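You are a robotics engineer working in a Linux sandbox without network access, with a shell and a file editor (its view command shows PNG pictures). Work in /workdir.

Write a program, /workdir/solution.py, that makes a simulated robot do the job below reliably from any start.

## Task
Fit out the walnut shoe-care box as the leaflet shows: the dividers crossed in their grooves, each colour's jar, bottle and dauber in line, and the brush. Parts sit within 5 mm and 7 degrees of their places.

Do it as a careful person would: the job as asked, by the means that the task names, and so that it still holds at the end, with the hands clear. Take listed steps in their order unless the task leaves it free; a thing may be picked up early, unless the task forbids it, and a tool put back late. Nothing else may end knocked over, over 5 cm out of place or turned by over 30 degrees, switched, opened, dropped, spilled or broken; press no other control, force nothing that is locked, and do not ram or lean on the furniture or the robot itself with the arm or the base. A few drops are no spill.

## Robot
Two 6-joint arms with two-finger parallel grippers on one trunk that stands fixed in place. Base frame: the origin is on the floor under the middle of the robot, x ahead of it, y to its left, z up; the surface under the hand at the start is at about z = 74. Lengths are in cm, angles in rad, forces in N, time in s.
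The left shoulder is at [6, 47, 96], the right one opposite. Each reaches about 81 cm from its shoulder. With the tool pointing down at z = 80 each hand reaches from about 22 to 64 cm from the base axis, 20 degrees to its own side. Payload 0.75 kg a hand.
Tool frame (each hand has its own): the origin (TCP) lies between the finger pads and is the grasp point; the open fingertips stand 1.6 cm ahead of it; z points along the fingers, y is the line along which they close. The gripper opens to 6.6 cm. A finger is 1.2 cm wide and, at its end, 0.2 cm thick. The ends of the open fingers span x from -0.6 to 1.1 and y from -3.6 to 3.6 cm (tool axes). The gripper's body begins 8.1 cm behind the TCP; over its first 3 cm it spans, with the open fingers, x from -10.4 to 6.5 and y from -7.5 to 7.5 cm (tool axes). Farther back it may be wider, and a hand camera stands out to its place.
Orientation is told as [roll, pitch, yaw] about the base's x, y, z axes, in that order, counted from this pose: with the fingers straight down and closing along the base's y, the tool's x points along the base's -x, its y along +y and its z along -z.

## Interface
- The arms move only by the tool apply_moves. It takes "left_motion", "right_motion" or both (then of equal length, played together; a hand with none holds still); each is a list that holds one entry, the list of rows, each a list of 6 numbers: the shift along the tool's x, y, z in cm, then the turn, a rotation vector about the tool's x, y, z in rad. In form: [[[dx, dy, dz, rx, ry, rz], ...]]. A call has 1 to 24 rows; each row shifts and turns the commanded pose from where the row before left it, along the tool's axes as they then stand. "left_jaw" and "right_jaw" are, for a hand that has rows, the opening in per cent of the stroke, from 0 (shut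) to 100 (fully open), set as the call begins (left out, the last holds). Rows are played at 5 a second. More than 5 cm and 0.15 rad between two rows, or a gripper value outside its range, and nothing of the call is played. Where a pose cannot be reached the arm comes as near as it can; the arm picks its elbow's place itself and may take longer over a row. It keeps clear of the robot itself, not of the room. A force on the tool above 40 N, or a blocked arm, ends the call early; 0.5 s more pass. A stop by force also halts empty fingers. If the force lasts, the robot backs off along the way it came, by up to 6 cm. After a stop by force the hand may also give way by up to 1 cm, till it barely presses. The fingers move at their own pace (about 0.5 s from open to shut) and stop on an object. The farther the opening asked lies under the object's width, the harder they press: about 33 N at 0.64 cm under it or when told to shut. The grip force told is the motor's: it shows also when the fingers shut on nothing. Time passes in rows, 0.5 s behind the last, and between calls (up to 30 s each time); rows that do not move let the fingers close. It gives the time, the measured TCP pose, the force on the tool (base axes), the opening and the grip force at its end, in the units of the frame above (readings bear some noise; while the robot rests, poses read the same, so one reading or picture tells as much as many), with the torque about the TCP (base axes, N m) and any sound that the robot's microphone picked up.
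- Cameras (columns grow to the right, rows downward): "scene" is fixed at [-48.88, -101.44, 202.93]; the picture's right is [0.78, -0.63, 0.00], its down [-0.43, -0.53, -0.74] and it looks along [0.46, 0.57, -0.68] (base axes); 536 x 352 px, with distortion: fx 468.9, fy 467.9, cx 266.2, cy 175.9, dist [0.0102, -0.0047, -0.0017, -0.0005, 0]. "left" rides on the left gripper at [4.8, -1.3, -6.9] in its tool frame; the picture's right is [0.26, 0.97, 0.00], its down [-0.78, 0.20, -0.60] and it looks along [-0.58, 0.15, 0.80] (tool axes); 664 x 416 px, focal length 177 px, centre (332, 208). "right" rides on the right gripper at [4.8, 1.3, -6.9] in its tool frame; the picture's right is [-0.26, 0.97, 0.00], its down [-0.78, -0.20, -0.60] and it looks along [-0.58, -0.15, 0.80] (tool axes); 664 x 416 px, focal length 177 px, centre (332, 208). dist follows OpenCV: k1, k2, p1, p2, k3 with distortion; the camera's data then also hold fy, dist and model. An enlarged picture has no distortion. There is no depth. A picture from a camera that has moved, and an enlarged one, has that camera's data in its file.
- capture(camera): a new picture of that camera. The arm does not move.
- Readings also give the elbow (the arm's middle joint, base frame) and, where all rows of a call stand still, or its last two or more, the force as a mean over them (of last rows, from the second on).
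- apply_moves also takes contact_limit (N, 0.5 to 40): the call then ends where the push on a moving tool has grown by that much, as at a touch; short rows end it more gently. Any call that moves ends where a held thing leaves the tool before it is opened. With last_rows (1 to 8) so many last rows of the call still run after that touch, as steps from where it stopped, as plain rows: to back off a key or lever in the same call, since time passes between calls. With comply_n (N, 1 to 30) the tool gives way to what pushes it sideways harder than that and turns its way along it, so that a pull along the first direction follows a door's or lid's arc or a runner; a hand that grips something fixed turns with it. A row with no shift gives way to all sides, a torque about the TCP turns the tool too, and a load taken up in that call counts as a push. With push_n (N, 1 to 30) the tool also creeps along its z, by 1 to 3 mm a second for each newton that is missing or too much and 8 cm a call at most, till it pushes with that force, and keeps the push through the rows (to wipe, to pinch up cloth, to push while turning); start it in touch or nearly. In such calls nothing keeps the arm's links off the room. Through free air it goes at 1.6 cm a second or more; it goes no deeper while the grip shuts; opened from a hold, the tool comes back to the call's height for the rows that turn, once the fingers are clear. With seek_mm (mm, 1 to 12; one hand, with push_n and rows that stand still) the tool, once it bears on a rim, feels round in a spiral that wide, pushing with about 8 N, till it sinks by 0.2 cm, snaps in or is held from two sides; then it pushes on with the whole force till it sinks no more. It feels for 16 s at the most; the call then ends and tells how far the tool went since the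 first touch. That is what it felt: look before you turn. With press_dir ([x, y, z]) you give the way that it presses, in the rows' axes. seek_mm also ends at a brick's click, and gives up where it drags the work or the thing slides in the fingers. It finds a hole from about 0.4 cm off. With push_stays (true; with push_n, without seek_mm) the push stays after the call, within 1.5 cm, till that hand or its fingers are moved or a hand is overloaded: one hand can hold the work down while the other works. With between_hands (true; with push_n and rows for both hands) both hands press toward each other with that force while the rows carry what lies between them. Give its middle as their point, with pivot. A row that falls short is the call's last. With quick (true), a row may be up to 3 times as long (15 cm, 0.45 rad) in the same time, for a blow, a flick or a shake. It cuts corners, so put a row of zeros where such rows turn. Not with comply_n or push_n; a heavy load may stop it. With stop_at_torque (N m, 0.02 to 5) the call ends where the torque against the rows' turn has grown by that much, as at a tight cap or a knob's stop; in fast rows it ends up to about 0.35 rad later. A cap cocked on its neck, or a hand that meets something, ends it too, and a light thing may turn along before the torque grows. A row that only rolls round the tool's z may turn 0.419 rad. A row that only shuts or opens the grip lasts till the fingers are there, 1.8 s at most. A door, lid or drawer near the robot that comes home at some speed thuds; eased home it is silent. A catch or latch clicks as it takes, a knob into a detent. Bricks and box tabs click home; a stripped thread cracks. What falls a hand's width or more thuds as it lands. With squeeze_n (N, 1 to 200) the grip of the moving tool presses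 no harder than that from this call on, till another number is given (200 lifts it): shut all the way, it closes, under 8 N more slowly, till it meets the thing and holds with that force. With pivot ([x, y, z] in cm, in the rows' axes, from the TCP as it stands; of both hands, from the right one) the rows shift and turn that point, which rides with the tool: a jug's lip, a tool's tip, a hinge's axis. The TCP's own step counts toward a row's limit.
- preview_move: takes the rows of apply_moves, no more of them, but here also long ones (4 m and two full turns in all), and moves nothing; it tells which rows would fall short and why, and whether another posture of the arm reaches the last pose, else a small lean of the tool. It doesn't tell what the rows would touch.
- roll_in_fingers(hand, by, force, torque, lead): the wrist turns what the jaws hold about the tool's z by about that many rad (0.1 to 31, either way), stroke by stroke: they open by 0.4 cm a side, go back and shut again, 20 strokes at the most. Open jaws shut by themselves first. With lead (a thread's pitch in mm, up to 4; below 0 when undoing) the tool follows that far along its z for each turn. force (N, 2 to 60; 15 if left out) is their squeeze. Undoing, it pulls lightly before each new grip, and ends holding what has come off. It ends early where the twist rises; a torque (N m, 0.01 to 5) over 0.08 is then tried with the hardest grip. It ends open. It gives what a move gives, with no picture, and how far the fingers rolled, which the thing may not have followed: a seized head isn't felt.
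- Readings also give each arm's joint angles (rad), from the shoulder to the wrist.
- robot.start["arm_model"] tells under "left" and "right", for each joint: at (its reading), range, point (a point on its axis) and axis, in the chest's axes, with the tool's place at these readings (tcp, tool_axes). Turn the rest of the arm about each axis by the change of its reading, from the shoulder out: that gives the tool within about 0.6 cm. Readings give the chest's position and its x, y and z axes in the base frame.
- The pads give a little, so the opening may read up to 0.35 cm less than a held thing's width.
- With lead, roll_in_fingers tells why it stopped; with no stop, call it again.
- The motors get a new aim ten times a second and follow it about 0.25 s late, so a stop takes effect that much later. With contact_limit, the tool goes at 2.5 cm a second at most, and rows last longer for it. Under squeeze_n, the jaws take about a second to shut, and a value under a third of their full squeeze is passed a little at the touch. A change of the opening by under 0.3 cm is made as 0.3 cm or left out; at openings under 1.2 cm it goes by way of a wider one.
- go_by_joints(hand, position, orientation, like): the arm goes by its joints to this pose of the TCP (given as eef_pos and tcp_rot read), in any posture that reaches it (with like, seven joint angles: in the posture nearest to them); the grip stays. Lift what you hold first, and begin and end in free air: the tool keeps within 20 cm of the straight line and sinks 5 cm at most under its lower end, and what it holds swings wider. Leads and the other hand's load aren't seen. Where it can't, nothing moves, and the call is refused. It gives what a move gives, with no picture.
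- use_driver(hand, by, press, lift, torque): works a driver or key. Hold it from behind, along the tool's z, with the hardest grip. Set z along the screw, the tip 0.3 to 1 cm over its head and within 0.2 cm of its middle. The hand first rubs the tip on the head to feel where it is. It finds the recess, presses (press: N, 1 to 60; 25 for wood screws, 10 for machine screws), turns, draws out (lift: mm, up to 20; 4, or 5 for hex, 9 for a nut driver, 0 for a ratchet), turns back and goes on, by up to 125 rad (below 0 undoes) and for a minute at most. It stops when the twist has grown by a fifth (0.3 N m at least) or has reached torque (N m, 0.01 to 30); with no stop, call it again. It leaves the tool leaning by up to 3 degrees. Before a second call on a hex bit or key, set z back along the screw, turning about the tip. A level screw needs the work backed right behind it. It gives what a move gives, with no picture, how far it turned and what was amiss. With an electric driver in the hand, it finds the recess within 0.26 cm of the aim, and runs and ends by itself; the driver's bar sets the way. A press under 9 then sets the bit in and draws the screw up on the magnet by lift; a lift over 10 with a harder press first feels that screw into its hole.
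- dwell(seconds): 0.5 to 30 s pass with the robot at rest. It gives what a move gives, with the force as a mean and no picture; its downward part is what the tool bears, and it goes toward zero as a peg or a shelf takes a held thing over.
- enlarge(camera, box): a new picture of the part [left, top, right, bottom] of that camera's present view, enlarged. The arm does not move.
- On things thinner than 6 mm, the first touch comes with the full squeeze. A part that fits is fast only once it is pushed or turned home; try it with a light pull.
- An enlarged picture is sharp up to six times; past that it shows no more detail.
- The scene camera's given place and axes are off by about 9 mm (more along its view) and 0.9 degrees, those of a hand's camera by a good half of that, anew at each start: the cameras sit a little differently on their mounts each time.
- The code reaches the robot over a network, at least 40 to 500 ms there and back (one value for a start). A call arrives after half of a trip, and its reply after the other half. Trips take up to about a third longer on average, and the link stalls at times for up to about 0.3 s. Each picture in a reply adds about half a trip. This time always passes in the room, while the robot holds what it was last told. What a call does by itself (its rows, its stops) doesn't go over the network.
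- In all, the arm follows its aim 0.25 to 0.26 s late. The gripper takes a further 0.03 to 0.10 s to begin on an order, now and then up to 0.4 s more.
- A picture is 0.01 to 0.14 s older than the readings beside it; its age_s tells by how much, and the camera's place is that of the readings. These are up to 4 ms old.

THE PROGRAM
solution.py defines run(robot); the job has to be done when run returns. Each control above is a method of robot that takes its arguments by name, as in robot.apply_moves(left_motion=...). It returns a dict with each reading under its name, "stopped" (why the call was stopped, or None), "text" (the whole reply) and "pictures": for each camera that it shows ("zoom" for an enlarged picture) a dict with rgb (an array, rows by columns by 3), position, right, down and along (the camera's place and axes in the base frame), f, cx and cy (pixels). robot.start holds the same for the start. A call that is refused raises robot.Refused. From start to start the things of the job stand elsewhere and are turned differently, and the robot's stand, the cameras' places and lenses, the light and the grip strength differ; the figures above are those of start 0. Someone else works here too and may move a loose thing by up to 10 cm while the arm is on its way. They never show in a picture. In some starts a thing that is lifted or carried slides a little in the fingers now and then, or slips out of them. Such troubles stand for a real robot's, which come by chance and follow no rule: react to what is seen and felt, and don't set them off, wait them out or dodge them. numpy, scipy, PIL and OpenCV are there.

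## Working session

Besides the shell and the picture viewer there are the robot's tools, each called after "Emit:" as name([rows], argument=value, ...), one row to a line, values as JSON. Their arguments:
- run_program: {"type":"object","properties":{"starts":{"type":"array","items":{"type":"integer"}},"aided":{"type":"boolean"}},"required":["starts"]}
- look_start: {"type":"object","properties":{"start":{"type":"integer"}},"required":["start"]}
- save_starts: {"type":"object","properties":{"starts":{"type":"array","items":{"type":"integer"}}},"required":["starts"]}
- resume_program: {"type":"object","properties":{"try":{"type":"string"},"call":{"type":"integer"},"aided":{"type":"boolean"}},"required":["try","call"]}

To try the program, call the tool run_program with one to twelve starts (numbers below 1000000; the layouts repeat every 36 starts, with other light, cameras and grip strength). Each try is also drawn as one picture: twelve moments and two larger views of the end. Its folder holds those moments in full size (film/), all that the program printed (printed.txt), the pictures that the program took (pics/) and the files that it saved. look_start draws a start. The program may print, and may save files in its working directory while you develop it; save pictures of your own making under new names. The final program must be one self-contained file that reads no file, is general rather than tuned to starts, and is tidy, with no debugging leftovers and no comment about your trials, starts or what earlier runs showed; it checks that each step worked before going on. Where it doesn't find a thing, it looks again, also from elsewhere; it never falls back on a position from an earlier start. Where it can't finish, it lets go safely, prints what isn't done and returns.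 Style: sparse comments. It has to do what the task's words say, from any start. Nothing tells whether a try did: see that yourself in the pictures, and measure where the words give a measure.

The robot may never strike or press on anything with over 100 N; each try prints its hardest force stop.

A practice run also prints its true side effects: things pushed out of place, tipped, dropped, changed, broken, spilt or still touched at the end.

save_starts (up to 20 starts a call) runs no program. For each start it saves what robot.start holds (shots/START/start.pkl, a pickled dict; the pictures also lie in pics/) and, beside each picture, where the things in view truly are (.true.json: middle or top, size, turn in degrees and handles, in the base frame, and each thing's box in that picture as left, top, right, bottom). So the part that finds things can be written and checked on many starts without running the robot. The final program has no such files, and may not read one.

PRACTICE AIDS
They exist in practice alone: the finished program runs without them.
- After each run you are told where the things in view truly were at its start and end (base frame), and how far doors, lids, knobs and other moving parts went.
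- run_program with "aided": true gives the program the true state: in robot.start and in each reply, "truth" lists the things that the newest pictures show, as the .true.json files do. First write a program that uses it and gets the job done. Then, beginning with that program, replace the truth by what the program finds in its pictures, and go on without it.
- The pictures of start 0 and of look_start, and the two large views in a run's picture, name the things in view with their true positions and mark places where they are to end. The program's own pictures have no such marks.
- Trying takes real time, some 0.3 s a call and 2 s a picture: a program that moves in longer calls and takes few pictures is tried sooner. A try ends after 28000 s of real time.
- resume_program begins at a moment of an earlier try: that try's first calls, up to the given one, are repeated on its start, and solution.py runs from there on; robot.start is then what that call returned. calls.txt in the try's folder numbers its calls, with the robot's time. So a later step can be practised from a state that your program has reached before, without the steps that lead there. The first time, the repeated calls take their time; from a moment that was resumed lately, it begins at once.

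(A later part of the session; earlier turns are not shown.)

```bash
cd /workdir && cat src/d_arm.py src/e_world.py
```

```text
# ---------------------------------------------------------------- arms

JOINTS = [0, 1, 3, 4, 5, 6]
LINK_TO_TOOL = np.array([[0.0, 0, 1], [0, 1, 0], [-1, 0, 0]])
STRAIGHTEST = 0.25
OPEN = 6.6


def spin(axis, angle):
    R = np.zeros(np.shape(angle) + (3, 3))
    i, j = (axis + 1) % 3, (axis + 2) % 3
    R[..., axis, axis] = 1
    R[..., i, i] = R[..., j, j] = np.cos(angle)
    R[..., j, i] = np.sin(angle)
    R[..., i, j] = -np.sin(angle)
    return R


class Linkage:
    """Closed-form kinematics in the angles waist, shoulder, elbow bend, forearm roll, wrist pitch, roll."""

    def __init__(self, model, chest):
        points = carry(chest, np.array(model["point"])[JOINTS])
        tool = chest @ pose(model["tcp"], Rotation.from_matrix(np.array(model["tool_axes"]).T).as_matrix())
        self.shoulder = points[1]
        self.upper, self.fore = np.linalg.norm(points[2] - points[1]), np.linalg.norm(points[4] - points[2])
        self.hand = np.linalg.norm(tool[:3, 3] - points[4])
        c, _ = self.solve(tool)
        fore = spin(2, c[0]) @ spin(1, c[1] + c[2])
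        axes = [UP, fore[:, 1], fore[:, 1], fore[:, 0], (fore @ spin(0, c[3]))[:, 1], tool[:3, 2]]
        self.sign = np.sign((np.array(model["axis"])[JOINTS] @ chest[:3, :3].T * axes).sum(1))
        self.zero = c - self.sign * np.array(model["at"])[JOINTS]
        self.low, self.high = np.sort(np.array(model["range"])[JOINTS].T * self.sign + self.zero, axis=0)

    def forward(self, c):
        c = np.asarray(c, float)
        upper = spin(2, c[..., 0]) @ spin(1, c[..., 1])
        fore = upper @ spin(1, c[..., 2])
        hand = fore @ spin(0, c[..., 3]) @ spin(1, c[..., 4]) @ spin(0, c[..., 5])
        T = np.zeros(c.shape[:-1] + (4, 4))
        T[..., :3, :3], T[..., 3, 3] = hand @ LINK_TO_TOOL, 1
        T[..., :3, 3] = self.shoulder + self.upper * upper[..., 0] + self.fore * fore[..., 0] + self.hand * hand[..., 0]
        return T

    def solve(self, T):
        """The angles for a pose, and by how much the arm falls short of it."""
        w = T[..., :3, 3] - self.hand * T[..., :3, 2] - self.shoulder
        radius, reach = np.hypot(w[..., 0], w[..., 1]), np.linalg.norm(w, axis=-1)
        a, b = self.upper, self.fore
        bend = np.arccos(np.clip((reach ** 2 - a * a - b * b) / (2 * a * b), -1, math.cos(STRAIGHTEST)))
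        short = np.maximum(reach - np.sqrt(a * a + b * b + 2 * a * b * np.cos(bend)), 0)
        waist = np.arctan2(w[..., 1], w[..., 0])
        lift = -np.arctan2(w[..., 2], radius) - np.arctan2(b * np.sin(bend), a + b * np.cos(bend))
        M = np.swapaxes(spin(2, waist) @ spin(1, lift + bend), -1, -2) @ T[..., :3, :3] @ LINK_TO_TOOL.T
        return np.stack([waist, lift, bend, np.arctan2(M[..., 1, 0], -M[..., 2, 0]),
                         np.arccos(np.clip(M[..., 0, 0], -1, 1)), np.arctan2(M[..., 0, 1], M[..., 0, 2])], -1), short


def picture_pose(picture):
    axes = np.array([picture["right"], picture["down"], picture["along"]]).T
    return pose(picture["position"], Rotation.from_matrix(axes).as_matrix())


class Stopped(Exception):
    """A move ended early."""


class Arm:
    """One arm: its calibration, and moves that allow for the friction in its joints."""

    def __init__(self, robot, hand):
        self.robot, self.hand = robot, hand
        start = robot.start
        self.links = Linkage(start["arm_model"][hand], pose(start["chest position"], np.array(start["chest axes"]).T))
        self.side = np.sign(self.links.shoulder[1])
        self.error = np.zeros(12)  # joint offsets, the fingers' shift, the camera's turn
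        self.band = np.array([1.4, 23, 5, 1.5, 4, 2]) / 1000  # half of what each joint's friction swallows
        self.lessons = 0
        self.cast = np.ones(3)
        self.level = 150.0
        self.jaw, self.held = OPEN, None
        self.note(start)
        self.command = self.links.forward(self.now + self.lead(self.now, np.zeros(6)))
        self.mount = inv(self.reading) @ picture_pose(start["pictures"][hand])

    def note(self, reply):
        self.reply = reply
        R = Rotation.from_euler("xyz", reply[self.hand + "_tcp_rot"]).as_matrix() @ DOWN_TOOL
        self.reading = pose(reply[self.hand + "_eef_pos"], R)
        self.opening = reply[self.hand + "_opening"]

    def true_pose(self, c, error=None):
        error = self.error if error is None else error
        return self.links.forward(c + error[:6]) @ pose(error[6:9])

    def camera(self, c, error=None):
        error = self.error if error is None else error
        return self.true_pose(c, error) @ about((PAD, 0, TIP), error[9:]) @ self.mount

    def angles(self, T):
        c, short = self.links.solve(T @ pose(-self.error[6:9]))
        return c - self.error[:6], short

    @property
    def now(self):
        return self.links.solve(self.reading)[0]

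    @property
    def tool(self):
        return self.true_pose(self.now)

    def strain(self, T):
        """How awkward poses are for this arm; infinite where it can't take them."""
        c, short = self.angles(T)
        margin = np.minimum(c - self.links.low, self.links.high - c).min(-1)
        bend, pitch = c[..., 2], c[..., 4]
        fair = (short < 1e-6) & (margin > 0.01) & (bend > STRAIGHTEST + 0.02) & (pitch > 0.17) & (np.abs(c[..., 3]) < 2.1)
        cost = 8 * np.maximum(0.95 - bend, 0) ** 2 + 6 * np.maximum(0.7 - pitch, 0) ** 2 + np.maximum(bend - 2, 0) ** 2
        cost += 0.3 * c[..., 3] ** 2 + 0.04 * c[..., 5] ** 2
        cost += 150 * np.maximum(0.055 - margin, 0) + 50 * np.maximum(0.38 - bend, 0) + 50 * np.maximum(0.32 - pitch, 0)
        return np.where(fair, cost, np.inf)

    def lead(self, c, way):
        """How far the command has to run ahead. The shoulder's friction in lifting grows with the arm's reach."""
        reach = self.links.upper * math.cos(c[1]) + self.links.fore * math.cos(c[1] + c[2])
        lead = way * self.band
        lead[1] = (way[1] - 1) * self.band[1] * max(0.3, (reach - 12) / 42)
        return lead

    def learn(self, miss, way):
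        """The commanded pose can't be read: what a free move missed by corrects its estimate, and that of the friction."""
        miss = np.clip(miss, -0.02, 0.02) * (way != 0)
        gain = np.maximum((0.3, 0.5, 0.35, 0.2, 0.2, 0.2), 0.6 / (1 + 0.3 * self.lessons))
        rate = np.full(6, 0.05)
        gain[1], rate[1] = (gain[1], 0) if way[1] > 0 else (0.08, 0.2)
        self.command = self.links.forward(self.links.solve(self.command)[0] - gain * miss)
        self.band = np.clip(self.band + rate * way * miss, 0, (0.005, 0.04, 0.012, 0.006, 0.008, 0.006))
        self.lessons += 1

    def play(self, poses, **options):
        """Sends commanded poses, one a row."""
        for first in range(0, len(poses), 24):
            rows, before = [], self.command
            for T in poses[first:first + 24]:
                step = inv(before) @ T
                rows.append(np.r_[step[:3, 3], turn_of(step[:3, :3])].tolist())
                before = T
            orders = {self.hand + "_motion": [rows], self.hand + "_jaw": float(np.clip(self.jaw / OPEN * 100, 0, 100))}
            self.note(self.robot.apply_moves(**orders, **options))
            self.command = before
            if self.reply["stopped"]:
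                self.command, self.lessons = self.reading, 0
                raise Stopped(self.reply["stopped"])
            if self.held and self.opening < self.held[0].kind.width - 0.45:
                raise Stopped("the part has left the fingers")

    def drive(self, commands):
        """Sends commanded angles, one set a row, with rows between where a step is too long."""
        poses, before = [], self.command
        for T in self.links.forward(commands):
            d = gap(before, T)
            parts = math.ceil(max(np.linalg.norm(d[:3]) / 4.8, np.linalg.norm(d[3:]) / 0.145, 1e-9))
            poses += [between(before, T, (k + 1) / parts) for k in range(parts)]
            before = T
        self.play(poses)

    def track(self, rows):
        """Moves through angles, one set a row, and gives the way that each joint turned last."""
        commands, anchor, way = [], rows[0], np.zeros(6)
        for c in rows[1:]:
            turned = np.abs(c - anchor) > 0.001
            way, anchor = np.where(turned, np.sign(c - anchor), way), np.where(turned, c, anchor)
            commands.append(c + self.lead(c, way))
        self.drive(commands + commands[-1:])
        return way

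    def follow(self, path, pace=4.0, free=True):
        path = np.vstack([self.now, path])
        steps = np.diff(path, axis=0)
        lengths = np.maximum(np.linalg.norm(np.diff(self.links.forward(path)[:, :3, 3], axis=0), axis=1),
                             np.maximum(28 * np.linalg.norm(steps, axis=1), 1e-6))
        along, marks = np.r_[0, np.cumsum(lengths)], [0.0]
        while marks[-1] < along[-1]:
            marks.append(marks[-1] + min(pace, 0.3 * pace + 0.7 * marks[-1], 0.15 * pace + 0.45 * (along[-1] - marks[-1])))
        way = self.track(np.array([np.interp(marks, along, joint) for joint in path.T]).T)
        if free:
            self.learn(path[-1] - self.now, way)

    def nimble(self, c, point):
        """Angles that shift a point of the tool by 1 cm in x and in y, or turn it about the vertical, by waist and wrist alone."""
        here = self.true_pose(c) @ pose(point)
        slopes = np.array([gap(here, self.true_pose(c + 1e-4 * e) @ pose(point)) for e in np.eye(6)]).T / 1e-4
        weights = np.array([1, 1, 0.1, 1, 1, 8])[:, None]
        light = slopes * weights * (1, 0, 0, 1, 1, 1)
        return (np.linalg.solve(light.T @ light + 0.3 * np.eye(6), light.T) * weights.T)[:, [0, 1, 5]]

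    def glide(self, T, pace=2.0, free=True):
        """Moves the tool along a straight line to a true pose."""
        here = self.tool
        count = 1 + int(np.linalg.norm(T[:3, 3] - here[:3, 3]) / 1.5)
        self.follow(self.angles(np.array([between(here, T, (k + 1) / count) for k in range(count)]))[0], pace, free)

    def settle(self, T, point, across=0.1, tries=3):
        """Trims the level place of a point of the tool, and its heading, without turning the heavy joints back."""
        for _ in range(tries):
            d = gap(self.tool @ pose(point), T @ pose(point))
            if math.hypot(d[0], d[1]) < across and abs(d[5]) < 0.008:
                return
            self.follow([self.now + self.nimble(self.now, point) @ d[[0, 1, 5]]])

    def height(self, T, point):
        return (carry(self.tool, point) - carry(T, point))[2]

    def descend(self, T, point, across=0.1):
        """Comes down to a pose in two steps, so that the friction is known for the last."""
        for _ in range(2):
            for rest in (0.45, 0.05, 0.0):
                if self.height(T, point) > rest + 0.15:
                    self.glide(shifted(T, rest * UP), 1.0)
            self.settle(T, point, across)
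            if self.height(T, point) > -0.25:
                return
            self.glide(shifted(T, 1.0 * UP), 1.0)
        self.glide(T, 1.0)

    def grip(self, width):
        self.jaw = width
        self.play([self.command] * 2)


# ---------------------------------------------------------------- what is where

CONTACT = np.array([PAD, 0, 0.9])
HALF_TURN = planar(0, 0, 0, np.pi)


def ring(radius, z, n=6):
    return [(radius * math.cos(a), radius * math.sin(a), z) for a in np.arange(n) * 2 * np.pi / n]


def grid(xs, ys, zs):
    return list(itertools.product(xs, ys, zs))


def block(*size):
    s = Shape()
    s.blocks = [((-size[0] / 2, -size[1] / 2, 0), (size[0] / 2, size[1] / 2, size[2]))]
    return s


class Rest:
    """A way to lie, with its middle over the origin, and by how much its tilt is unsure."""

    def __init__(self, kind, roll, pitch, height):
        R = turn([0, pitch, 0]) @ turn([roll, 0, 0])
        upright = roll == pitch == 0
        lowest = ((kind.balls[:, :3] - kind.middle) @ R[2] - kind.balls[:, 3]).min()
        self.T = pose((0, 0, height - lowest), R) @ pose(-kind.middle)
        self.probes = kind.probes if upright else kind.bulk
        self.boxed = height >= FLOOR
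        self.tilt = 0.15 if (roll + abs(pitch)) % (np.pi / 2) or height == RIM else 0.0 if upright else 0.04
        self.yaws = [0] if upright and kind.round else np.arange(0, np.pi * (2 - upright), (0.8 if upright else 1.4) / kind.size.max())


class Kind:
    """A sort of part. Probes are (material, weight, points): inside it, or with a weight below 0 beside it.

    The probes fit a part that stands, the bulk fits it any way up."""

    def __init__(self, name, shape, probes, bulk, size, width, holds, base=0.0, rack=None, sure=1.3):
        self.name, self.shape, self.probes, self.bulk, self.size = name, shape, probes, bulk, np.array(size)
        self.width, self.opening, self.rack, self.sure = width, width + 1.7, rack, sure
        self.round = size[0] == size[1]
        self.middle = np.array([0, 0, size[2] / 2])
        r = size[1] / 2
        self.balls = np.array([(x, 0, z, r) for x in np.linspace(r - size[0] / 2, size[0] / 2 - r, 1 if self.round else 9)
                               for z in np.linspace(r, size[2] - r, 4 if self.round else 2)])
        self.turns = np.array([planar(0, 0, 0, a) for a in np.arange(0, 2 * np.pi, np.pi / (12 if self.round else 1))])
        self.leans = np.tile(np.radians(np.r_[-48:40:8, 40:65:4]), len(holds))
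        self.holds = np.repeat(np.array(holds, float), len(self.leans) // len(holds), 0)
        self.grasps = np.array([tool_pose(p, 0, lean) @ pose(-CONTACT) for p, lean in zip(self.holds, self.leans)])
        tilts = grid([0], (0, 0.5, 1.0, np.pi / 2), [0]) if self.round else grid((0, 0.75, np.pi / 2), (0, -3 / size[0], 3 / size[0]), [0])
        self.rests = [Rest(self, 0, 0, base)] + [Rest(self, roll, pitch, height) for roll, pitch, _ in tilts for height in (0, FLOOR, RIM)]


BOX = box_shape()
BOX_PROBES = [("felt", 0.3, grid((-3.5, -1, 1.5), (-5, 0, 5, 10), [1]) + grid((-4, 0, 4), [-11.9], [1])),
              ("walnut", 0.7, grid((-7.1, 5.2, 7.1), np.arange(-8, 15, 3.1), [4]) + grid((-5, -1, 3), (-14.6, -9, 14.6), [4])),
              ("walnut", -0.3, grid((-9.5, 9.5), (-10, 0, 10), [4.5]) + grid((-4, 4), (-17, 17), [4.5]))]


def divider(long):
    half = 11.65 if long else 5.85
    xs = [x for x in np.arange(0.7 - half, half - 0.5, (half - 0.7) / (7 if long else 4)) if not long or abs((x + 2.9) % 5.8 - 2.9) > 0.6]
    ends = (-half - 1, half + 1)
    probes = [("pine top", 1, grid(xs, [0], [3.4])), ("pine top", -0.8, grid(xs, (-0.9, 0.9), [3.4])), ("pine top", -0.2, grid(ends, [0], [3.4]))]
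    bulk = [("pine", 1, grid(xs, [0], (0.7, 2.7))), ("pine", -0.6, grid(xs, [0], (-0.9, 4.3))), ("pine", -0.3, grid(ends, [0], (0.7, 2.7)))]
    holds = [(x, 0, 2.75) for x in ((-8.7, -2.9, 2.9, 8.7) if long else (-2.9, 2.9))]
    return Kind("long divider" if long else "short divider", divider_shape(long), probes, bulk, (2 * half, 0.6, 3.4), 0.6, holds,
                0.8, block(1.3 * half, 2.0, 2.0), 1.2)


def jar(c):
    probes = [(c + " top", 0.7, ring(1.5, 5.3) + ring(0.6, 5.3, 3)), (c + " top", -0.7, ring(3, 5.3)), (c, 0.3, ring(1.2, 3.8))]
    bulk = [(c, 0.8, ring(1.3, 3.8) + ring(1.3, 4.8)), (c, 0.2, ring(1.3, 0.5)), (c, -0.7, ring(3.3, 4.6) + ring(1, 6.7))]
    return Kind(c + " jar", jar_shape(c), probes, bulk, (4.6, 4.6, 5.3), 4.1, [(0, 0, 4.75)])


def bottle(c):
    probes = [("white top", 0.6, ring(0.7, 8.4)), ("white top", -0.6, ring(1.9, 8.4)), (c, 0.6, ring(1.8, 4.8)), (c, -0.3, ring(3.8, 4))]
    bulk = [("white", 0.4, ring(0.5, 7.7)), ("white", -0.3, ring(2.1, 7.7)), (c, 0.7, ring(1.2, 5.0) + ring(1.2, 0.5, 3)), (c, -0.4, ring(3.5, 5))]
    return Kind(c + " bottle", bottle_shape(c), probes, bulk, (4.5, 4.5, 8.4), 2.3, [(0, 0, 7.45)], sure=1.25)


def dauber(c):
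    probes = [(c, 0.7, ring(0.6, 9.6)), (c, 0.4, grid([0], [0], (4.4, 5.2, 6, 6.8))), (c, -1, ring(1.7, 5.2) + ring(2, 9.6))]
    bulk = [(c, 0.5, ring(0.5, 9.3)), (c, 0.6, grid([0], [0], np.arange(1, 8))), (c, -1, ring(1.6, 2) + ring(1.6, 5) + ring(2.1, 9.3))]
    return Kind(c + " dauber", dauber_shape(c), probes, bulk, (2.2, 2.2, 10.4), 2.1, [(0, 0, 9.3)], 0.6, block(4.2, 4.2, 3.0), 1.0)


def brush():
    xs = np.linspace(-5.2, 5.2, 6)
    beside = grid((-4, 0, 4), (-2.9, 2.9), [4.8]) + grid((-7.4, 7.4), (-0.8, 0.8), [4.8])
    probes = [("beech top", 1, grid(xs, (-1, 1), [4.8])), ("beech top", -0.8, beside)]
    bulk = [("beech", 0.7, grid(xs, (-1, 1), [4.1])), ("black", 0.3, grid(xs, [0], [1.4])), ("beech", -0.6, beside + grid(xs, [0], [6.2]))]
    return Kind("brush", brush_shape(), probes, bulk, (12.8, 4.0, 5.0), 4.0, [(x, 0, 4.25) for x in (-2.5, 0, 2.5)])


LONG, SHORT, BRUSH = divider(True), divider(False), brush()
JARS, BOTTLES, DAUBERS = ([make(c) for c in COLOURS] for make in (jar, bottle, dauber))


class Shot(View):
    """A hand camera's picture; its pose follows the arm's calibration."""

    def __init__(self, arm, picture, angles, opening):
        covers = [finger_hull(side, opening) for side in (1, -1)]
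        super().__init__(picture, arm.mount, 1, covers)
        colour = table_colour(self.rgb / np.float32(arm.cast), self.free, 0.07)
        if colour is not None:
            arm.level = 0.3 * arm.level + 0.7 * colour.mean()
        self.rgb *= np.float32(TABLE_COLOUR.mean() / (arm.level * arm.cast))
        self.arm, self.angles = arm, angles
        self.refresh()

    def refresh(self):
        self.camera, self.tool = self.arm.camera(self.angles), self.arm.true_pose(self.angles)


def learn_camera(arm, takes):
    """Finds the camera's colour cast, and its place beside the fingers, from (picture, angles, opening)."""
    mount = arm.mount
    views = [View(p, mount, 1, [finger_hull(side, opening) for side in (1, -1)]) for p, _, opening in takes]
    colours = [c for c in (table_colour(v.rgb, v.free, 0.3) for v in views) if c is not None] or [TABLE_COLOUR]
    arm.cast = np.median([c / c.mean() for c in colours], 0) * TABLE_COLOUR.mean() / TABLE_COLOUR
    arm.level = np.median([c.mean() for c in colours])
    gain = TABLE_COLOUR.mean() / (arm.level * arm.cast)
    sights = [(View(p, mount, gain), finger_shape(side, opening), np.eye(4)) for p, _, opening in takes[:5] for side in (1, -1)]
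    found = max((fit(sights, loose((0, 0, 0), (0.4, 0.4, 0.8), 0, mount[:3, :3])) for _ in range(2)), key=lambda f: f.score)
    arm.mount = inv(found.motion) @ mount if found.score > 0.4 else mount


class Calibration:
    """A Kalman filter over both arms' errors and the box's place, fed by every picture of the box."""

    ARM = [0.02, 0.012, 0.012, 0.04, 0.03, 0.04, 0.08, 0.08, 0.1, 0.009, 0.009, 0.009]
    JITTER = np.array([0.5, 0.6, 0.8, 2.0, 2.0, 1.5]) / 1000

    def __init__(self, arms):
        self.arms = arms
        self.place = np.zeros(3)
        self.covariance = np.diag(np.r_[self.ARM, self.ARM, 1, 1, 1] ** 2)

    @property
    def box(self):
        return planar(self.place[0], self.place[1], TABLE, self.place[2])

    def put_box(self, T, shift=1.2, yaw=0.06):
        self.place = np.array([T[0, 3], T[1, 3], heading(T[:3, 0])])
        self.covariance[24:] = self.covariance[:, 24:] = 0
        self.unsettle(shift, yaw)

    def unsettle(self, shift, yaw):
        self.covariance[24:, 24:] += np.diag([shift, shift, yaw]) ** 2

    def expect(self, shot):
        """How the box seems to move in a shot with each unknown, and with the joints' play."""
        shot.refresh()
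        centre, first = shot.tool[:3, 3], 12 * self.arms.index(shot.arm)
        slopes = np.zeros((6, 27))
        for k in range(12):
            D = shot.camera @ inv(shot.arm.camera(shot.angles, shot.arm.error + 1e-4 * np.eye(12)[k]))
            slopes[:, first + k] = np.r_[carry(D, centre) - centre, turn_of(D[:3, :3])] / 1e-4
        slopes[0, 24] = slopes[1, 25] = 1
        slopes[:, 26] = np.r_[np.cross(UP, centre - self.box[:3, 3]), UP]
        play = slopes[:, first:first + 6] * self.JITTER
        return centre, slopes, play @ play.T + np.diag([0.03] * 3 + [0.0015] * 3) ** 2

    def freedom(self, shot):
        centre, slopes, noise = self.expect(shot)
        return Freedom(centre, np.linalg.cholesky(slopes @ self.covariance @ slopes.T + 4 * noise))

    def update(self, shot, freedom, found):
        centre, slopes, noise = self.expect(shot)
        seen = np.r_[carry(found.motion, centre) - centre, turn_of(found.motion[:3, :3])]
        evidence = np.linalg.inv(found.information - 0.999 * np.eye(6))
        S = slopes @ self.covariance @ slopes.T + noise + 6 * freedom.basis @ evidence @ freedom.basis.T
        S = S * max(1, seen @ np.linalg.solve(S, seen) / 16)
        gain = self.covariance @ slopes.T @ np.linalg.inv(S)
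        change = gain @ seen
        self.covariance = self.covariance - gain @ S @ gain.T
        for k, arm in enumerate(self.arms):
            arm.error = arm.error + change[12 * k:12 * k + 12]
        self.place = self.place + change[24:]
        shot.refresh()


class Chart:
    """Several views, laid over level planes, in which parts are sought by their probes."""

    def __init__(self, views, low=(18, -62), high=(86, 62), cell=0.3):
        self.views, self.cell = views, cell
        xs, ys = (np.arange(a, b, cell) for a, b in zip(low, high))
        self.floor = np.stack(np.meshgrid(xs, ys, [TABLE], indexing="ij"), -1)[:, :, 0].astype(np.float32)
        self.steep, self.maps = [], {}
        for view in views:
            v, u = np.indices(view.free.shape, np.float32)
            ray = np.stack([(u - view.centre[0]) / view.f, (v - view.centre[1]) / view.f, np.ones_like(u)], -1)
            self.steep.append(np.uint8(view.free * np.maximum(unit(ray) @ -view.camera[2, :3], 0) ** 3))

    def lay(self, view, image, z):
        """A view's image, laid over the level z."""
        plane = np.array([(0, self.cell, 0), (self.cell, 0, 0), self.floor[0, 0] + z * UP - view.eye]).T
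        lens = np.array([(view.f, 0, view.centre[0]), (0, view.f, view.centre[1]), (0, 0, 1)])
        flags = cv2.INTER_LINEAR | cv2.WARP_INVERSE_MAP
        return cv2.warpPerspective(image, lens @ view.camera[:3, :3].T @ plane, self.floor.shape[1::-1], flags=flags) / np.float32(255)

    def layers(self, material, z):
        """From each view, the material's likeness over the level z, and the weight that it has there."""
        for view, steep in zip(self.views, self.steep):
            over = view.eye[2] - TABLE - z
            if over > 2:
                yield self.lay(view, view.likeness(material), z), self.lay(view, steep, z) * np.float32(900 / over ** 2)

    def map(self, material, z):
        z = round(z * 2.5) / 2.5
        if (material, z) not in self.maps:
            total, weights = np.zeros(self.floor.shape[:2], np.float32), 0.03
            for likeness, weight in self.layers(material, z):
                total, weights = total + likeness * weight, weights + weight
            self.maps[material, z] = total / weights
        return self.maps[material, z]

    def peaks(self, probes, rest, yaws, count, allowed=True):
        """The likeliest poses of a thing that rests as given, turned by any of the yaws."""
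        best, which = np.full(self.floor.shape[:2], -9, np.float32), np.zeros(self.floor.shape[:2])
        rows, cols = best.shape
        for yaw in yaws:
            score = np.zeros_like(best)
            for material, weight, points in probes:
                for x, y, z in carry(planar(0, 0, 0, yaw) @ rest, points):
                    i, j = round(x / self.cell), round(y / self.cell)
                    if z > 0 and abs(i) < rows and abs(j) < cols:
                        part = self.map(material, z)[max(i, 0):rows + min(i, 0), max(j, 0):cols + min(j, 0)]
                        score[max(-i, 0):rows + min(-i, 0), max(-j, 0):cols + min(-j, 0)] += np.float32(weight / len(points)) * part
            which[score > best] = yaw
            best = np.maximum(best, score)
        best = np.where(allowed, best, np.float32(-9))
        cv2.rectangle(best, (0, 0), (cols - 1, rows - 1), -9, int(6 / self.cell))
        found = []
        for _ in range(count):
            i, j = np.unravel_index(best.argmax(), best.shape)
            found.append((float(best[i, j]), planar(*self.floor[i, j], which[i, j]) @ rest))
            cv2.circle(best, (int(j), int(i)), int(2 / self.cell), -9, -1)
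        return found


class Ground:
    """The bare table, and how high the unknown things on it can be: no view passes through them."""

    def __init__(self, chart, box):
        self.floor, self.cell, self.front = chart.floor, chart.cell, None
        self.bare = (chart.map("table", 0) > 0.6).astype(np.uint8)
        self.relief, solid = np.zeros(self.bare.shape, np.float32), self.floor[..., 0] > box[0, 3] - 18
        for z in np.arange(0, 13, 1.6):
            solid &= sum((weight > 0.1) * likeness ** 2 for likeness, weight in chart.layers("table", z)) < 0.7
            self.relief[solid] = z + 1.6
        self.relief = cv2.morphologyEx(self.relief, cv2.MORPH_OPEN, np.ones((9, 9)))
        leaflet = (self.floor[..., 0] - box[0, 3] - 19) / 0.55
        self.relief = np.clip(np.maximum(self.relief, leaflet), 0, 28).astype(np.float32)

    def explain(self, things):
        self.front = min(T[0, 3] for _, T in things)
        for shape, T in things:
            X = carry(inv(T), self.floor)
            self.relief[(np.abs(X - shape.centre)[..., :2] < shape.extent[:2] + 2.5).all(-1)] = 0
        self.relief = cv2.dilate(self.relief, np.ones((7, 7)))

    def cells(self, X):
        return tuple(np.clip(np.rint((X[:, :2] - self.floor[0, 0, :2]) / self.cell), 0, np.array(self.bare.shape) - 1).astype(int).T)

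    def height(self, X):
        return self.relief[self.cells(X)]
```

```bash
cd /workdir && cat src/f_bench.py src/g_plan.py
```

```text
# ---------------------------------------------------------------- the bench as the pictures show it

SURVEY = [((33, 8, 100), -10, 10), ((52, 8, 99), -25, 22), ((44, 14, 100), -65, 15),
          ((54, 36, 99), -45, 5), ((44, 30, 99), 15, 12), ((30, 30, 101), 0, 0)]
STOCK = [LONG] + [SHORT] * 3 + BOTTLES + JARS + DAUBERS + [BRUSH]


def gripper_balls(side, opening):
    """Rows of x, y, z and radius in the tool's frame."""
    balls = [(4.9, -1.3 * side, -7.9, 1.9), (3.5, -1.0 * side, -10.0, 1.6), (-5, 0, -10.8, 2.8), (-8, 0, -10.8, 2.8),
             (0, 0, -9.6, 2.6), (0, 0, -14, 4), (0, 0, -19, 4), (-5, 0, -15, 3)]
    for sign in (1, -1):
        balls += [(0, sign * (opening / 2 + 2.6), -6, 2.3), (0, sign * 5.2, -9.6, 2.6)]
        for d in (0.05, 0.8, 1.7, 2.8, 4.0, 5.2):
            r = 0.05 + 0.15 * d
            for x in np.linspace(r - 0.5 - 0.326 * d, 0.5 + 0.227 * d - r, 2 if d < 1 else 3):
                balls.append((PAD + x, sign * (opening / 2 + 0.06 + 0.239 * d), TIP - d, r))
    return np.array(balls)


class Part:
    """A part's pose is kept in the box's frame while it is in the box, and is None while it is held or lost."""

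    def __init__(self, kind):
        self.kind, self.T, self.boxed, self.seat = kind, None, False, None
        self.last = np.array([45.0, 0.0, TABLE])
        self.searches = 0


class Bench:
    def __init__(self, robot):
        self.robot = robot
        self.arms = [Arm(robot, hand) for hand in HANDS]
        self.calibration = Calibration(self.arms)
        self.parts, self.racks = [Part(kind) for kind in STOCK], []
        self.ground = self.busy = None

    @property
    def box(self):
        return self.calibration.box

    def where(self, part):
        return self.box @ part.T if part.boxed else part.T

    def put(self, part, T, box=None):
        local = inv(self.box if box is None else box) @ T
        part.boxed = bool((np.abs(carry(local, part.kind.middle)[:2]) < (7.6, 15.05)).all())
        part.T, part.last, part.searches = local if part.boxed else T, carry(T, part.kind.middle), 0

    def things(self, without=None):
        """Shapes and poses of all that is known to stand on the table."""
        parts = [(p.kind.shape, self.where(p)) for p in self.parts if p.T is not None and p is not without]
        return parts + self.racks + ([(BOX, self.box)] if self.calibration.place.any() else [])

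    def room(self, poses, balls, without=None):
        """For each pose, the balls' least distance from known things, and their depth in what may be a thing."""
        X = carry(poses, balls[:, :3]).reshape(-1, 3)
        radii = np.tile(balls[:, 3], len(X) // len(balls))
        free = X[:, 2] - TABLE
        for shape, T in self.things(without):
            local = carry(inv(T), X)
            near = np.flatnonzero((np.abs(local - shape.centre) < shape.extent + 3 + radii[:, None]).all(1))
            free[near] = np.minimum(free[near], shape.distance(local[near]))
        depth = (self.ground.height(X) if self.ground else 12) + TABLE + radii - X[:, 2]
        return (free - radii).reshape(-1, len(balls)).min(1), np.maximum(depth.reshape(-1, len(balls)).max(1), 0)

    def travel(self, arm, goal):
        """Takes the arm to the goal's angles, as low over everything as is safe."""
        balls = gripper_balls(arm.side, max(arm.opening, arm.jaw))
        if arm.held:
            part, grasp = arm.held
            balls = np.vstack([balls, np.c_[carry(inv(grasp), part.kind.balls[:, :3]), part.kind.balls[:, 3]]])
        start = arm.now
        line = arm.true_pose(np.linspace(start, goal, 2 + int(np.abs(goal - start).max() / 0.04)))
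        heights, routes = line[:, 2, 3].copy(), []
        apart = np.linalg.norm(line[:, None, :2, 3] - line[[0, -1], :2, 3], axis=2)
        excused = np.maximum(self.room(line[[0, -1]], balls)[1] - 0.4 * apart, 0).max(1)
        for rise in np.arange(0, 22, 1.5):
            line[:, 2, 3] = np.maximum(heights, min(heights[0], heights[-1]) + rise)
            path = arm.angles(line)[0]
            free, depth = self.room(arm.true_pose(path), balls)
            lack = np.maximum(np.minimum(0.6 + 0.5 * apart.min(1), 1.8) - free, 0).max()
            routes.append((30 * lack + 2 * np.maximum(depth - excused, 0).max() + rise, rise, path, line[:, 2, 3] - heights))
            if routes[-1][0] == rise:
                break
        _, _, path, raised = min(routes, key=lambda route: route[:2])
        if raised[0] > 1:
            arm.glide(arm.true_pose(path[0]), 3.0)
        if raised[-1] > 1:
            arm.follow(path[1:])
            arm.glide(arm.true_pose(goal), 3.0)
        else:
            arm.follow(np.vstack([path[1:], goal]))

    def park(self, arm):
        goal = arm.angles(tool_pose((30, 42 * arm.side, 106), -0.2 * arm.side, 0.1))[0]
        if np.abs(arm.now - goal).max() > 0.15:
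            self.travel(arm, goal)

    def call(self, arm):
        """Clears the table for this arm."""
        self.busy = arm
        for other in self.arms:
            if other is not arm:
                self.park(other)

    def take(self, arm):
        return self.robot.capture(camera=arm.hand)["pictures"][arm.hand], arm.now, arm.opening

    def shoot(self, arm):
        return Shot(arm, *self.take(arm))

    def vantage(self, arm, target, distance, tried=()):
        """Angles from which the camera sees the target well, unlike those tried, and what they cost."""
        radial = heading(target - arm.links.shoulder)
        choices = itertools.product(np.radians(np.arange(-90, 91, 18)), np.radians(np.arange(-10, 51, 12)), (-0.8, 0, 0.8), (0, 5))
        T = np.array([tool_pose(target, radial + a, lean, roll) @ pose((-2.5, 0, -distance - more)) for a, lean, roll, more in choices])
        c, cost = arm.angles(T)[0], arm.strain(T) + 0.1 * (np.linalg.norm(T[:, :3, 3] - target, axis=1) - distance)
        free, depth = self.room(T, gripper_balls(arm.side, OPEN))
        cost += 10 * np.maximum(2.8 - free, 0) + depth
        eyes = (T @ arm.mount)[:, :3, 3]
        for shape, where in self.things():
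            back = inv(where)
            if shape.distance(carry(back, target)[None])[0] > 0.2:
                cost += 1.5 * shape.hides(np.tile(carry(back, target), (len(T), 1)), carry(back, eyes))
        for other in tried:
            cost += 4 * np.exp(-((c - other) ** 2).sum(1) / 0.8)
        return c[cost.argmin()], cost.min()

    def view(self, target, distance, shots=(), arms=None):
        """A picture of the target from a new side, by the arm that takes it most easily."""
        offers = []
        for arm in arms or self.arms:
            goal, cost = self.vantage(arm, np.array(target), distance, [s.angles for s in shots if s.arm is arm])
            offers.append((cost + (arm is not self.busy) + 99 * bool(arm.held), arm, goal))
        _, arm, goal = min(offers, key=lambda offer: offer[0])
        self.call(arm)
        arm.jaw = arm.jaw if arm.held else OPEN
        self.travel(arm, goal)
        return self.shoot(arm)

    def anchor(self, shot):
        """Ties a picture to the box, if it shows it."""
        appears = self.see_box(shot) if self.box_share(shot) > 0.1 else None
        if appears is not None:
            shot.camera = self.box @ inv(appears) @ shot.camera
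        return appears is not None

    def blockers(self, shot, without=None):
        held = shot.arm.held
        return self.things(without) + ([(held[0].kind.shape, shot.tool @ inv(held[1]))] if held and held[0] is not without else [])

    def box_share(self, shot):
        return shot.sees(carry(self.box, grid((-7, 0, 7), (-14, -7, 0, 7, 14), [RIM]))).mean()

    def see_box(self, shot):
        """Refines the calibration by a picture, and gives the box's pose as it appears there."""
        blockers = [(shape, T) for shape, T in self.blockers(shot) if shape is not BOX]
        freedom = self.calibration.freedom(shot)
        found = fit([(shot, BOX, self.box)], freedom, blockers)
        print("   box fit", round(found.score, 2), found.count, gap(self.box, found.motion @ self.box).round(3))  # dbg
        if found.score < 0.4 or found.count < 40:
            return None
        appears = inv(shot.camera) @ found.motion @ self.box
        self.calibration.update(shot, freedom, found)
        return shot.camera @ appears

    def find_box(self, shots):
        chart = Chart(shots, (10, -46), (86, 44), 0.6)
        self.calibration.put_box(chart.peaks(BOX_PROBES, np.eye(4), np.radians(np.arange(0, 360, 8)), 1)[0][1])
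        rough, guesses = self.box, []
        shots = sorted(shots, key=lambda s: -self.box_share(s) / np.linalg.norm(s.eye - rough[:3, 3]) ** 0.5)
        for flip, along in itertools.product((np.eye(4), HALF_TURN), (-3, 3)):
            T = rough @ pose((0, along, 0)) @ flip
            fits = [fit([(s, BOX, T)], loose(rough[:3, 3], (1.5, 2, 1), (0.03, 0.03, 0.08))) for s in shots[:3]]
            guesses.append((np.mean([f.score for f in fits]), max(fits, key=lambda f: f.score).motion @ T))
        self.calibration.put_box(max(guesses, key=lambda guess: guess[0])[1], 1.5)
        return sum(self.see_box(s) is not None for s in shots if self.box_share(s) > 0.3) > 1

    def plain(self, part, T, shot):
        """The share of a part at T that a picture would show."""
        size = part.kind.size
        X = carry(T, grid(*[(-a / 2.5, a / 2.5) for a in size[:2]], size[2] * np.array([0.4, 1])))
        seen = shot.sees(X)
        for shape, where in self.blockers(shot, part):
            seen &= ~shape.hides(carry(inv(where), X), carry(inv(where), shot.eye))
        return seen.mean()

    def measure(self, part, T, shots, shift=0.4, tilt=0.0):
        """Fits a part, near T, to the pictures that show it best."""
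        kind = part.kind
        worth = [self.plain(part, T, shot) ** 2 / np.linalg.norm(shot.eye - T[:3, 3]) for shot in shots]
        best = [shots[k] for n, k in enumerate(np.argsort(worth)[:-5:-1]) if n == 0 or worth[k] > 0.005]
        upright = T[2, 2] > 0.99
        turns = (tilt * (not (kind.width < 1 and upright and tilt < 0.1)), tilt, 0 if kind.round and upright else shift / 8 + tilt)
        freedom = loose(carry(T, kind.middle), (shift, shift, 0.12 + 4 * tilt), turns, turn([0, 0, heading(T[:3, 0])]))
        found = fit([(shot, kind.shape, T) for shot in best], freedom, self.things(part))
        return found.score * min(1, found.count / 25), found.motion @ T

    def crowded(self, part, T):
        X = carry(T, part.kind.balls[:, :3])
        things = [(shape, where) for shape, where in self.things(part) if shape is not part.kind.rack]
        return any((shape.distance(carry(inv(where), X)) < 0).mean() > 0.25 for shape, where in things)

    def find(self, part, chart, rests):
        """Looks for a part all over a chart."""
        kind, guesses, best = part.kind, [], (0, 0, None)
        beyond = (np.abs(carry(inv(self.box), chart.floor)[..., :2]) - (7.6, 15.05)).max(-1)
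        for rest in rests:
            allowed = beyond < kind.size.max() / 4 if rest.boxed else beyond > 0
            peaks = chart.peaks(rest.probes, rest.T, rest.yaws, 2 if rest.tilt else 14 if kind is SHORT else 5, allowed)
            guesses += [(likely - rest.tilt, rest, T) for likely, T in peaks if likely > 0.4 and not self.crowded(part, T)]
        for likely, rest, T in sorted(guesses, key=lambda guess: -guess[0])[:3 + len(rests) // 2]:
            for flip in [np.eye(4), about(kind.middle, (np.pi, 0, 0))][:1 + (kind.width < 1 and rest.tilt > 0)]:
                score, seen = self.measure(part, T @ flip, chart.views, 0.4 + 2 * rest.tilt, rest.tilt)
                best = max(best, (likely + 1.5 * score, score, seen), key=lambda guess: guess[0])
        total, score, T = best
        print("   find", kind.name, len(rests), round(total, 2), round(score, 2), None if T is None else np.r_[carry(T, kind.middle), T[2, :3]].round(2))  # dbg
        if total > kind.sure and score > 0.25:
            self.put(part, T)
        return part.T is not None

    def locate(self, part):
        """Looks for a part around where it was last, from more and more sides, then all over the table."""
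        part.T, part.seat, shots = None, None, []
        part.searches += 1
        centre = np.r_[part.last[:2], TABLE + 3]
        for reach in (0, 0, 0, 0, 9, 9, 9):
            angle = 2.1 * len(shots)
            shots.append(self.view(centre + reach * np.array([math.cos(angle), math.sin(angle), 0]), 22, shots))
            self.anchor(shots[-1])
            if len(shots) > 2 and self.find(part, Chart(shots, centre[:2] - 21 - reach, centre[:2] + 21 + reach), part.kind.rests):
                return True
        return self.find(part, Chart(shots + self.look_round()), part.kind.rests)

    def roll_call(self, shot, but=None):
        """Notes as lost the loose parts that a picture should show plainly and doesn't; tells whether all are there."""
        complete = True
        for part in self.parts:
            if part.T is not None and part.seat is None and part is not but:
                T = self.where(part)
                near = np.linalg.norm(carry(T, part.kind.middle) - shot.eye) < 22
                if near and self.plain(part, T, shot) > 0.7 and self.measure(part, T, [shot], 0.3)[0] < 0.12:
                    print("   MISSING", part.kind.name, self.measure(part, T, [shot], 0.3)[0])  # dbg
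                    part.T, complete = None, False
        return complete

    def relocate_box(self):
        centre, shots = self.box[:3, 3] + 3 * UP, []
        for _ in range(3):
            shots.append(self.view(centre, 26, shots))
        return self.find_box(shots) or self.find_box(self.look_round())

    def look_round(self):
        shots = []
        for arm in self.arms:
            if arm.held:
                continue
            self.call(arm)
            arm.jaw, takes = OPEN, []
            for (x, y, z), azimuth, lean in SURVEY:
                self.travel(arm, arm.angles(tool_pose((x, y * arm.side, z), math.radians(azimuth) * arm.side, math.radians(lean)))[0])
                takes.append(self.take(arm))
            if self.ground is None:
                learn_camera(arm, takes)
            shots += [Shot(arm, *take) for take in takes]
        return shots

    def survey(self):
        shots = self.look_round()
        found = self.find_box(shots)
        for arm in self.arms[::-1]:
            near = []
            for offset in ((0, 0, 3), (0, 0, 3), (0, 0, 3), (10, 14 * arm.side, 3)):
                near.append(self.view(self.box[:3, 3] + offset, 20, near, [arm]))
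                if self.box_share(near[-1]) > 0.3:
                    found = self.see_box(near[-1]) is not None
            shots += near
        if not found and not self.relocate_box():
            return False
        for shot in shots:
            shot.refresh()
        chart = Chart(shots)
        self.ground = Ground(chart, self.box)
        for part in self.parts:
            self.find(part, chart, part.kind.rests[:1])
        self.racks = [(p.kind.rack, shifted(p.T, (0, 0, TABLE - p.T[2, 3]))) for p in self.parts if p.T is not None and p.kind.rack]
        self.ground.explain(self.things())
        return True


# ---------------------------------------------------------------- planning

LIFT = 4.4


class Seat:
    """A place for a part, in the box's frame if it lies in the box."""

    def __init__(self, kind, T, boxed=True):
        self.kind, self.T, self.boxed = kind, T, boxed

    def offset(self, T):
        """How far a part's middle lies from its place, and by what angle it is turned out of it."""
        D = inv(self.T) @ T
        angle = math.acos(min(1, D[2, 2]))
        if not self.kind.round:
            angle = math.hypot(angle, math.asin(D[1, 0]))
        return np.linalg.norm(carry(D, self.kind.middle) - self.kind.middle), angle

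    def holds(self, T):
        shift, angle = self.offset(T)
        return shift < 0.42 and angle < 0.1


STEPS = [[Seat(LONG, planar(*CROSS, FLOOR, np.pi / 2))],
         [Seat(SHORT, planar(CROSS[0], y, FLOOR, 0)) for y in GROOVES],
         [Seat(kind, pose((JAR_ROW, y, FLOOR))) for kind, y in zip(JARS, COLUMNS)],
         [Seat(kind, pose((BOTTLE_ROW, y, FLOOR))) for kind, y in zip(BOTTLES, COLUMNS)],
         [Seat(kind, pose((HOLE_ROW, y, FLOOR))) for kind, y in zip(DAUBERS, COLUMNS)],
         [Seat(BRUSH, pose((0, BAY, FLOOR)))]]


class Leg:
    """One pick and one placing: the arm, its grasp in the part's frame, and the part's turns at both ends."""

    def __init__(self, cost, part=None, seat=None, arm=None, grasp=None, turns=None):
        self.cost, self.part, self.seat, self.arm, self.grasp, self.turns = cost, part, seat, arm, grasp, turns
        self.relay, self.tries = False, 0


class Planner:
    def __init__(self, bench):
        self.bench, self.known, self.failures = bench, {}, []

    def costs(self, arm, part, T, grasps=None):
        """The cost of holding the part at T, for each of its turns and grasps."""
        kind = part.kind
        tools = T @ kind.turns[:, None] @ (kind.grasps if grasps is None else grasps)
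        cost = 0.7 * arm.strain(tools) + 0.3 * arm.strain(shifted(tools, LIFT * UP)) + 1.5 * (1 + tools[..., 2, 2])
        cost[(np.abs(tools[..., 2, 1]) > 0.25) | (tools[..., 2, 2] > -0.4)] = np.inf
        fair = np.isfinite(cost)
        if fair.any():
            balls = gripper_balls(arm.side, kind.opening)
            body = balls[:, 3] > 1.5
            fingers, depth = self.bench.room(tools[fair], balls[~body], part)
            rest, deeper = self.bench.room(tools[fair], balls[body], part)
            cost[fair] += (8 * np.maximum(0.5 - fingers, 0) ** 2 + 2 * np.maximum(1.5 - rest, 0) ** 2 + 0.15 * np.maximum(depth, deeper)
                           + np.where((fingers < -0.15) | (rest < 0.1), np.inf, 0))
            for hand, tool in self.failures:
                if hand == arm.hand:
                    cost[fair] += 1.5 * np.exp(-((tools[fair] - tool) ** 2 * (20, 20, 20, 1)).sum((1, 2)) / 4)
        return cost

    def options(self, arm, part, T):
        key = arm.hand, id(part), T.tobytes()
            self.known[key] = self.costs(arm, part, T)

    def leg(self, part, source, seat):
        kind, best = part.kind, Leg(np.inf)
        for arm in self.bench.arms:
            pick, place = self.options(arm, part, source), self.options(arm, part, self.bench.where(seat))
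            cost = pick.min(0) + place.min(0) + 0.04 * kind.holds[:, 0] ** 2 + 0.5 * (kind.leans < -0.1)
            g = cost.argmin()
            if cost[g] < best.cost:
                best = Leg(cost[g], part, seat, arm, kind.grasps[g], kind.turns[[pick[:, g].argmin(), place[:, g].argmin()]])
        return best

    def stations(self, part):
        """Free places where the part can wait for another grasp."""
        bench, kind, seats = self.bench, part.kind, []
        if kind in DAUBERS:
            seats = STEPS[4]
        elif kind.round:
            seats = STEPS[2] + STEPS[3]
        seats = [s for s in seats if not bench.crowded(part, bench.where(s))]
        if kind in DAUBERS:
            return seats
        spots = []
        for x, y in itertools.product(np.arange(bench.ground.front, 60, 3.0), np.arange(-27, 28, 3.0)):
            for yaw in [0] if kind.round else np.arange(6) * np.pi / 6:
                T = planar(x, y, TABLE, yaw)
                if bench.ground.bare[bench.ground.cells(carry(T, kind.balls[:, :3]))].all() and carry(T, kind.balls[:, :3])[:, 0].min() > bench.ground.front - 1:
                    spots.append(T)
        if spots:
            spots = np.array(spots)
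            spots = spots[bench.room(shifted(spots, 2 * UP), kind.balls, part)[0] > 1.5]
            reach = np.max([np.linalg.norm(spots[:, :3, 3] - arm.links.shoulder, axis=1) for arm in bench.arms], 0)
            seats += [Seat(kind, T, False) for T in spots[np.argsort(reach, kind="stable")][:8 if kind.round else 30]]
        return seats

    def plan(self, part, seat):
        """The first leg of the easiest way to the seat."""
        source = self.bench.where(part)
        best = self.leg(part, source, seat)
        toll = 2.5 if part.kind in JARS + BOTTLES else 4.0
        if best.cost > toll + 1.5:
            for station in self.stations(part):
                first = self.leg(part, source, station)
                if station is not seat and first.cost + toll < best.cost:
                    first.cost += toll + self.leg(part, self.bench.where(station), seat).cost
                    first.relay = True
                    best = min(best, first, key=lambda leg: leg.cost)
        return best

    def onward(self, arm, seat):
        """The leg that takes the held part, as it sits in the fingers, to a seat."""
        part, grasp = arm.held
        cost = self.costs(arm, part, self.bench.where(seat), grasp[None])[:, 0]
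        return Leg(cost.min(), part, seat, arm, grasp, part.kind.turns[[0, cost.argmin()]])

    def set_aside(self, arm, seats):
        """The leg that takes the held part to the free place from which it is best brought to one of the seats."""
        part, best = arm.held[0], Leg(np.inf)
        self.known = {}
        for station in self.stations(part):
            leg = self.onward(arm, station)
            if leg.cost < best.cost:
                leg.cost += min([30] + [self.leg(part, self.bench.where(station), seat).cost for seat in seats if seat.kind is part.kind])
                leg.relay = True
                best = min(best, leg, key=lambda leg: leg.cost)
        return best

    def next_leg(self, seats):
        """Among the open seats of a step, those whose parts have to change hands come first."""
        self.known = {}
        legs = [self.plan(part, seat) for seat in seats for part in self.bench.parts
                if part.kind is seat.kind and part.T is not None and part.seat is None]
        legs = [leg for leg in legs if np.isfinite(leg.cost)]
        waiting = [leg for leg in legs if leg.part.boxed]
        relays = [leg for leg in legs if leg.relay]
        if seats[0].kind is SHORT or not legs:
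            return min(waiting or legs, key=lambda leg: leg.cost, default=None)
        return max(waiting or relays or legs, key=lambda leg: leg.cost)
```

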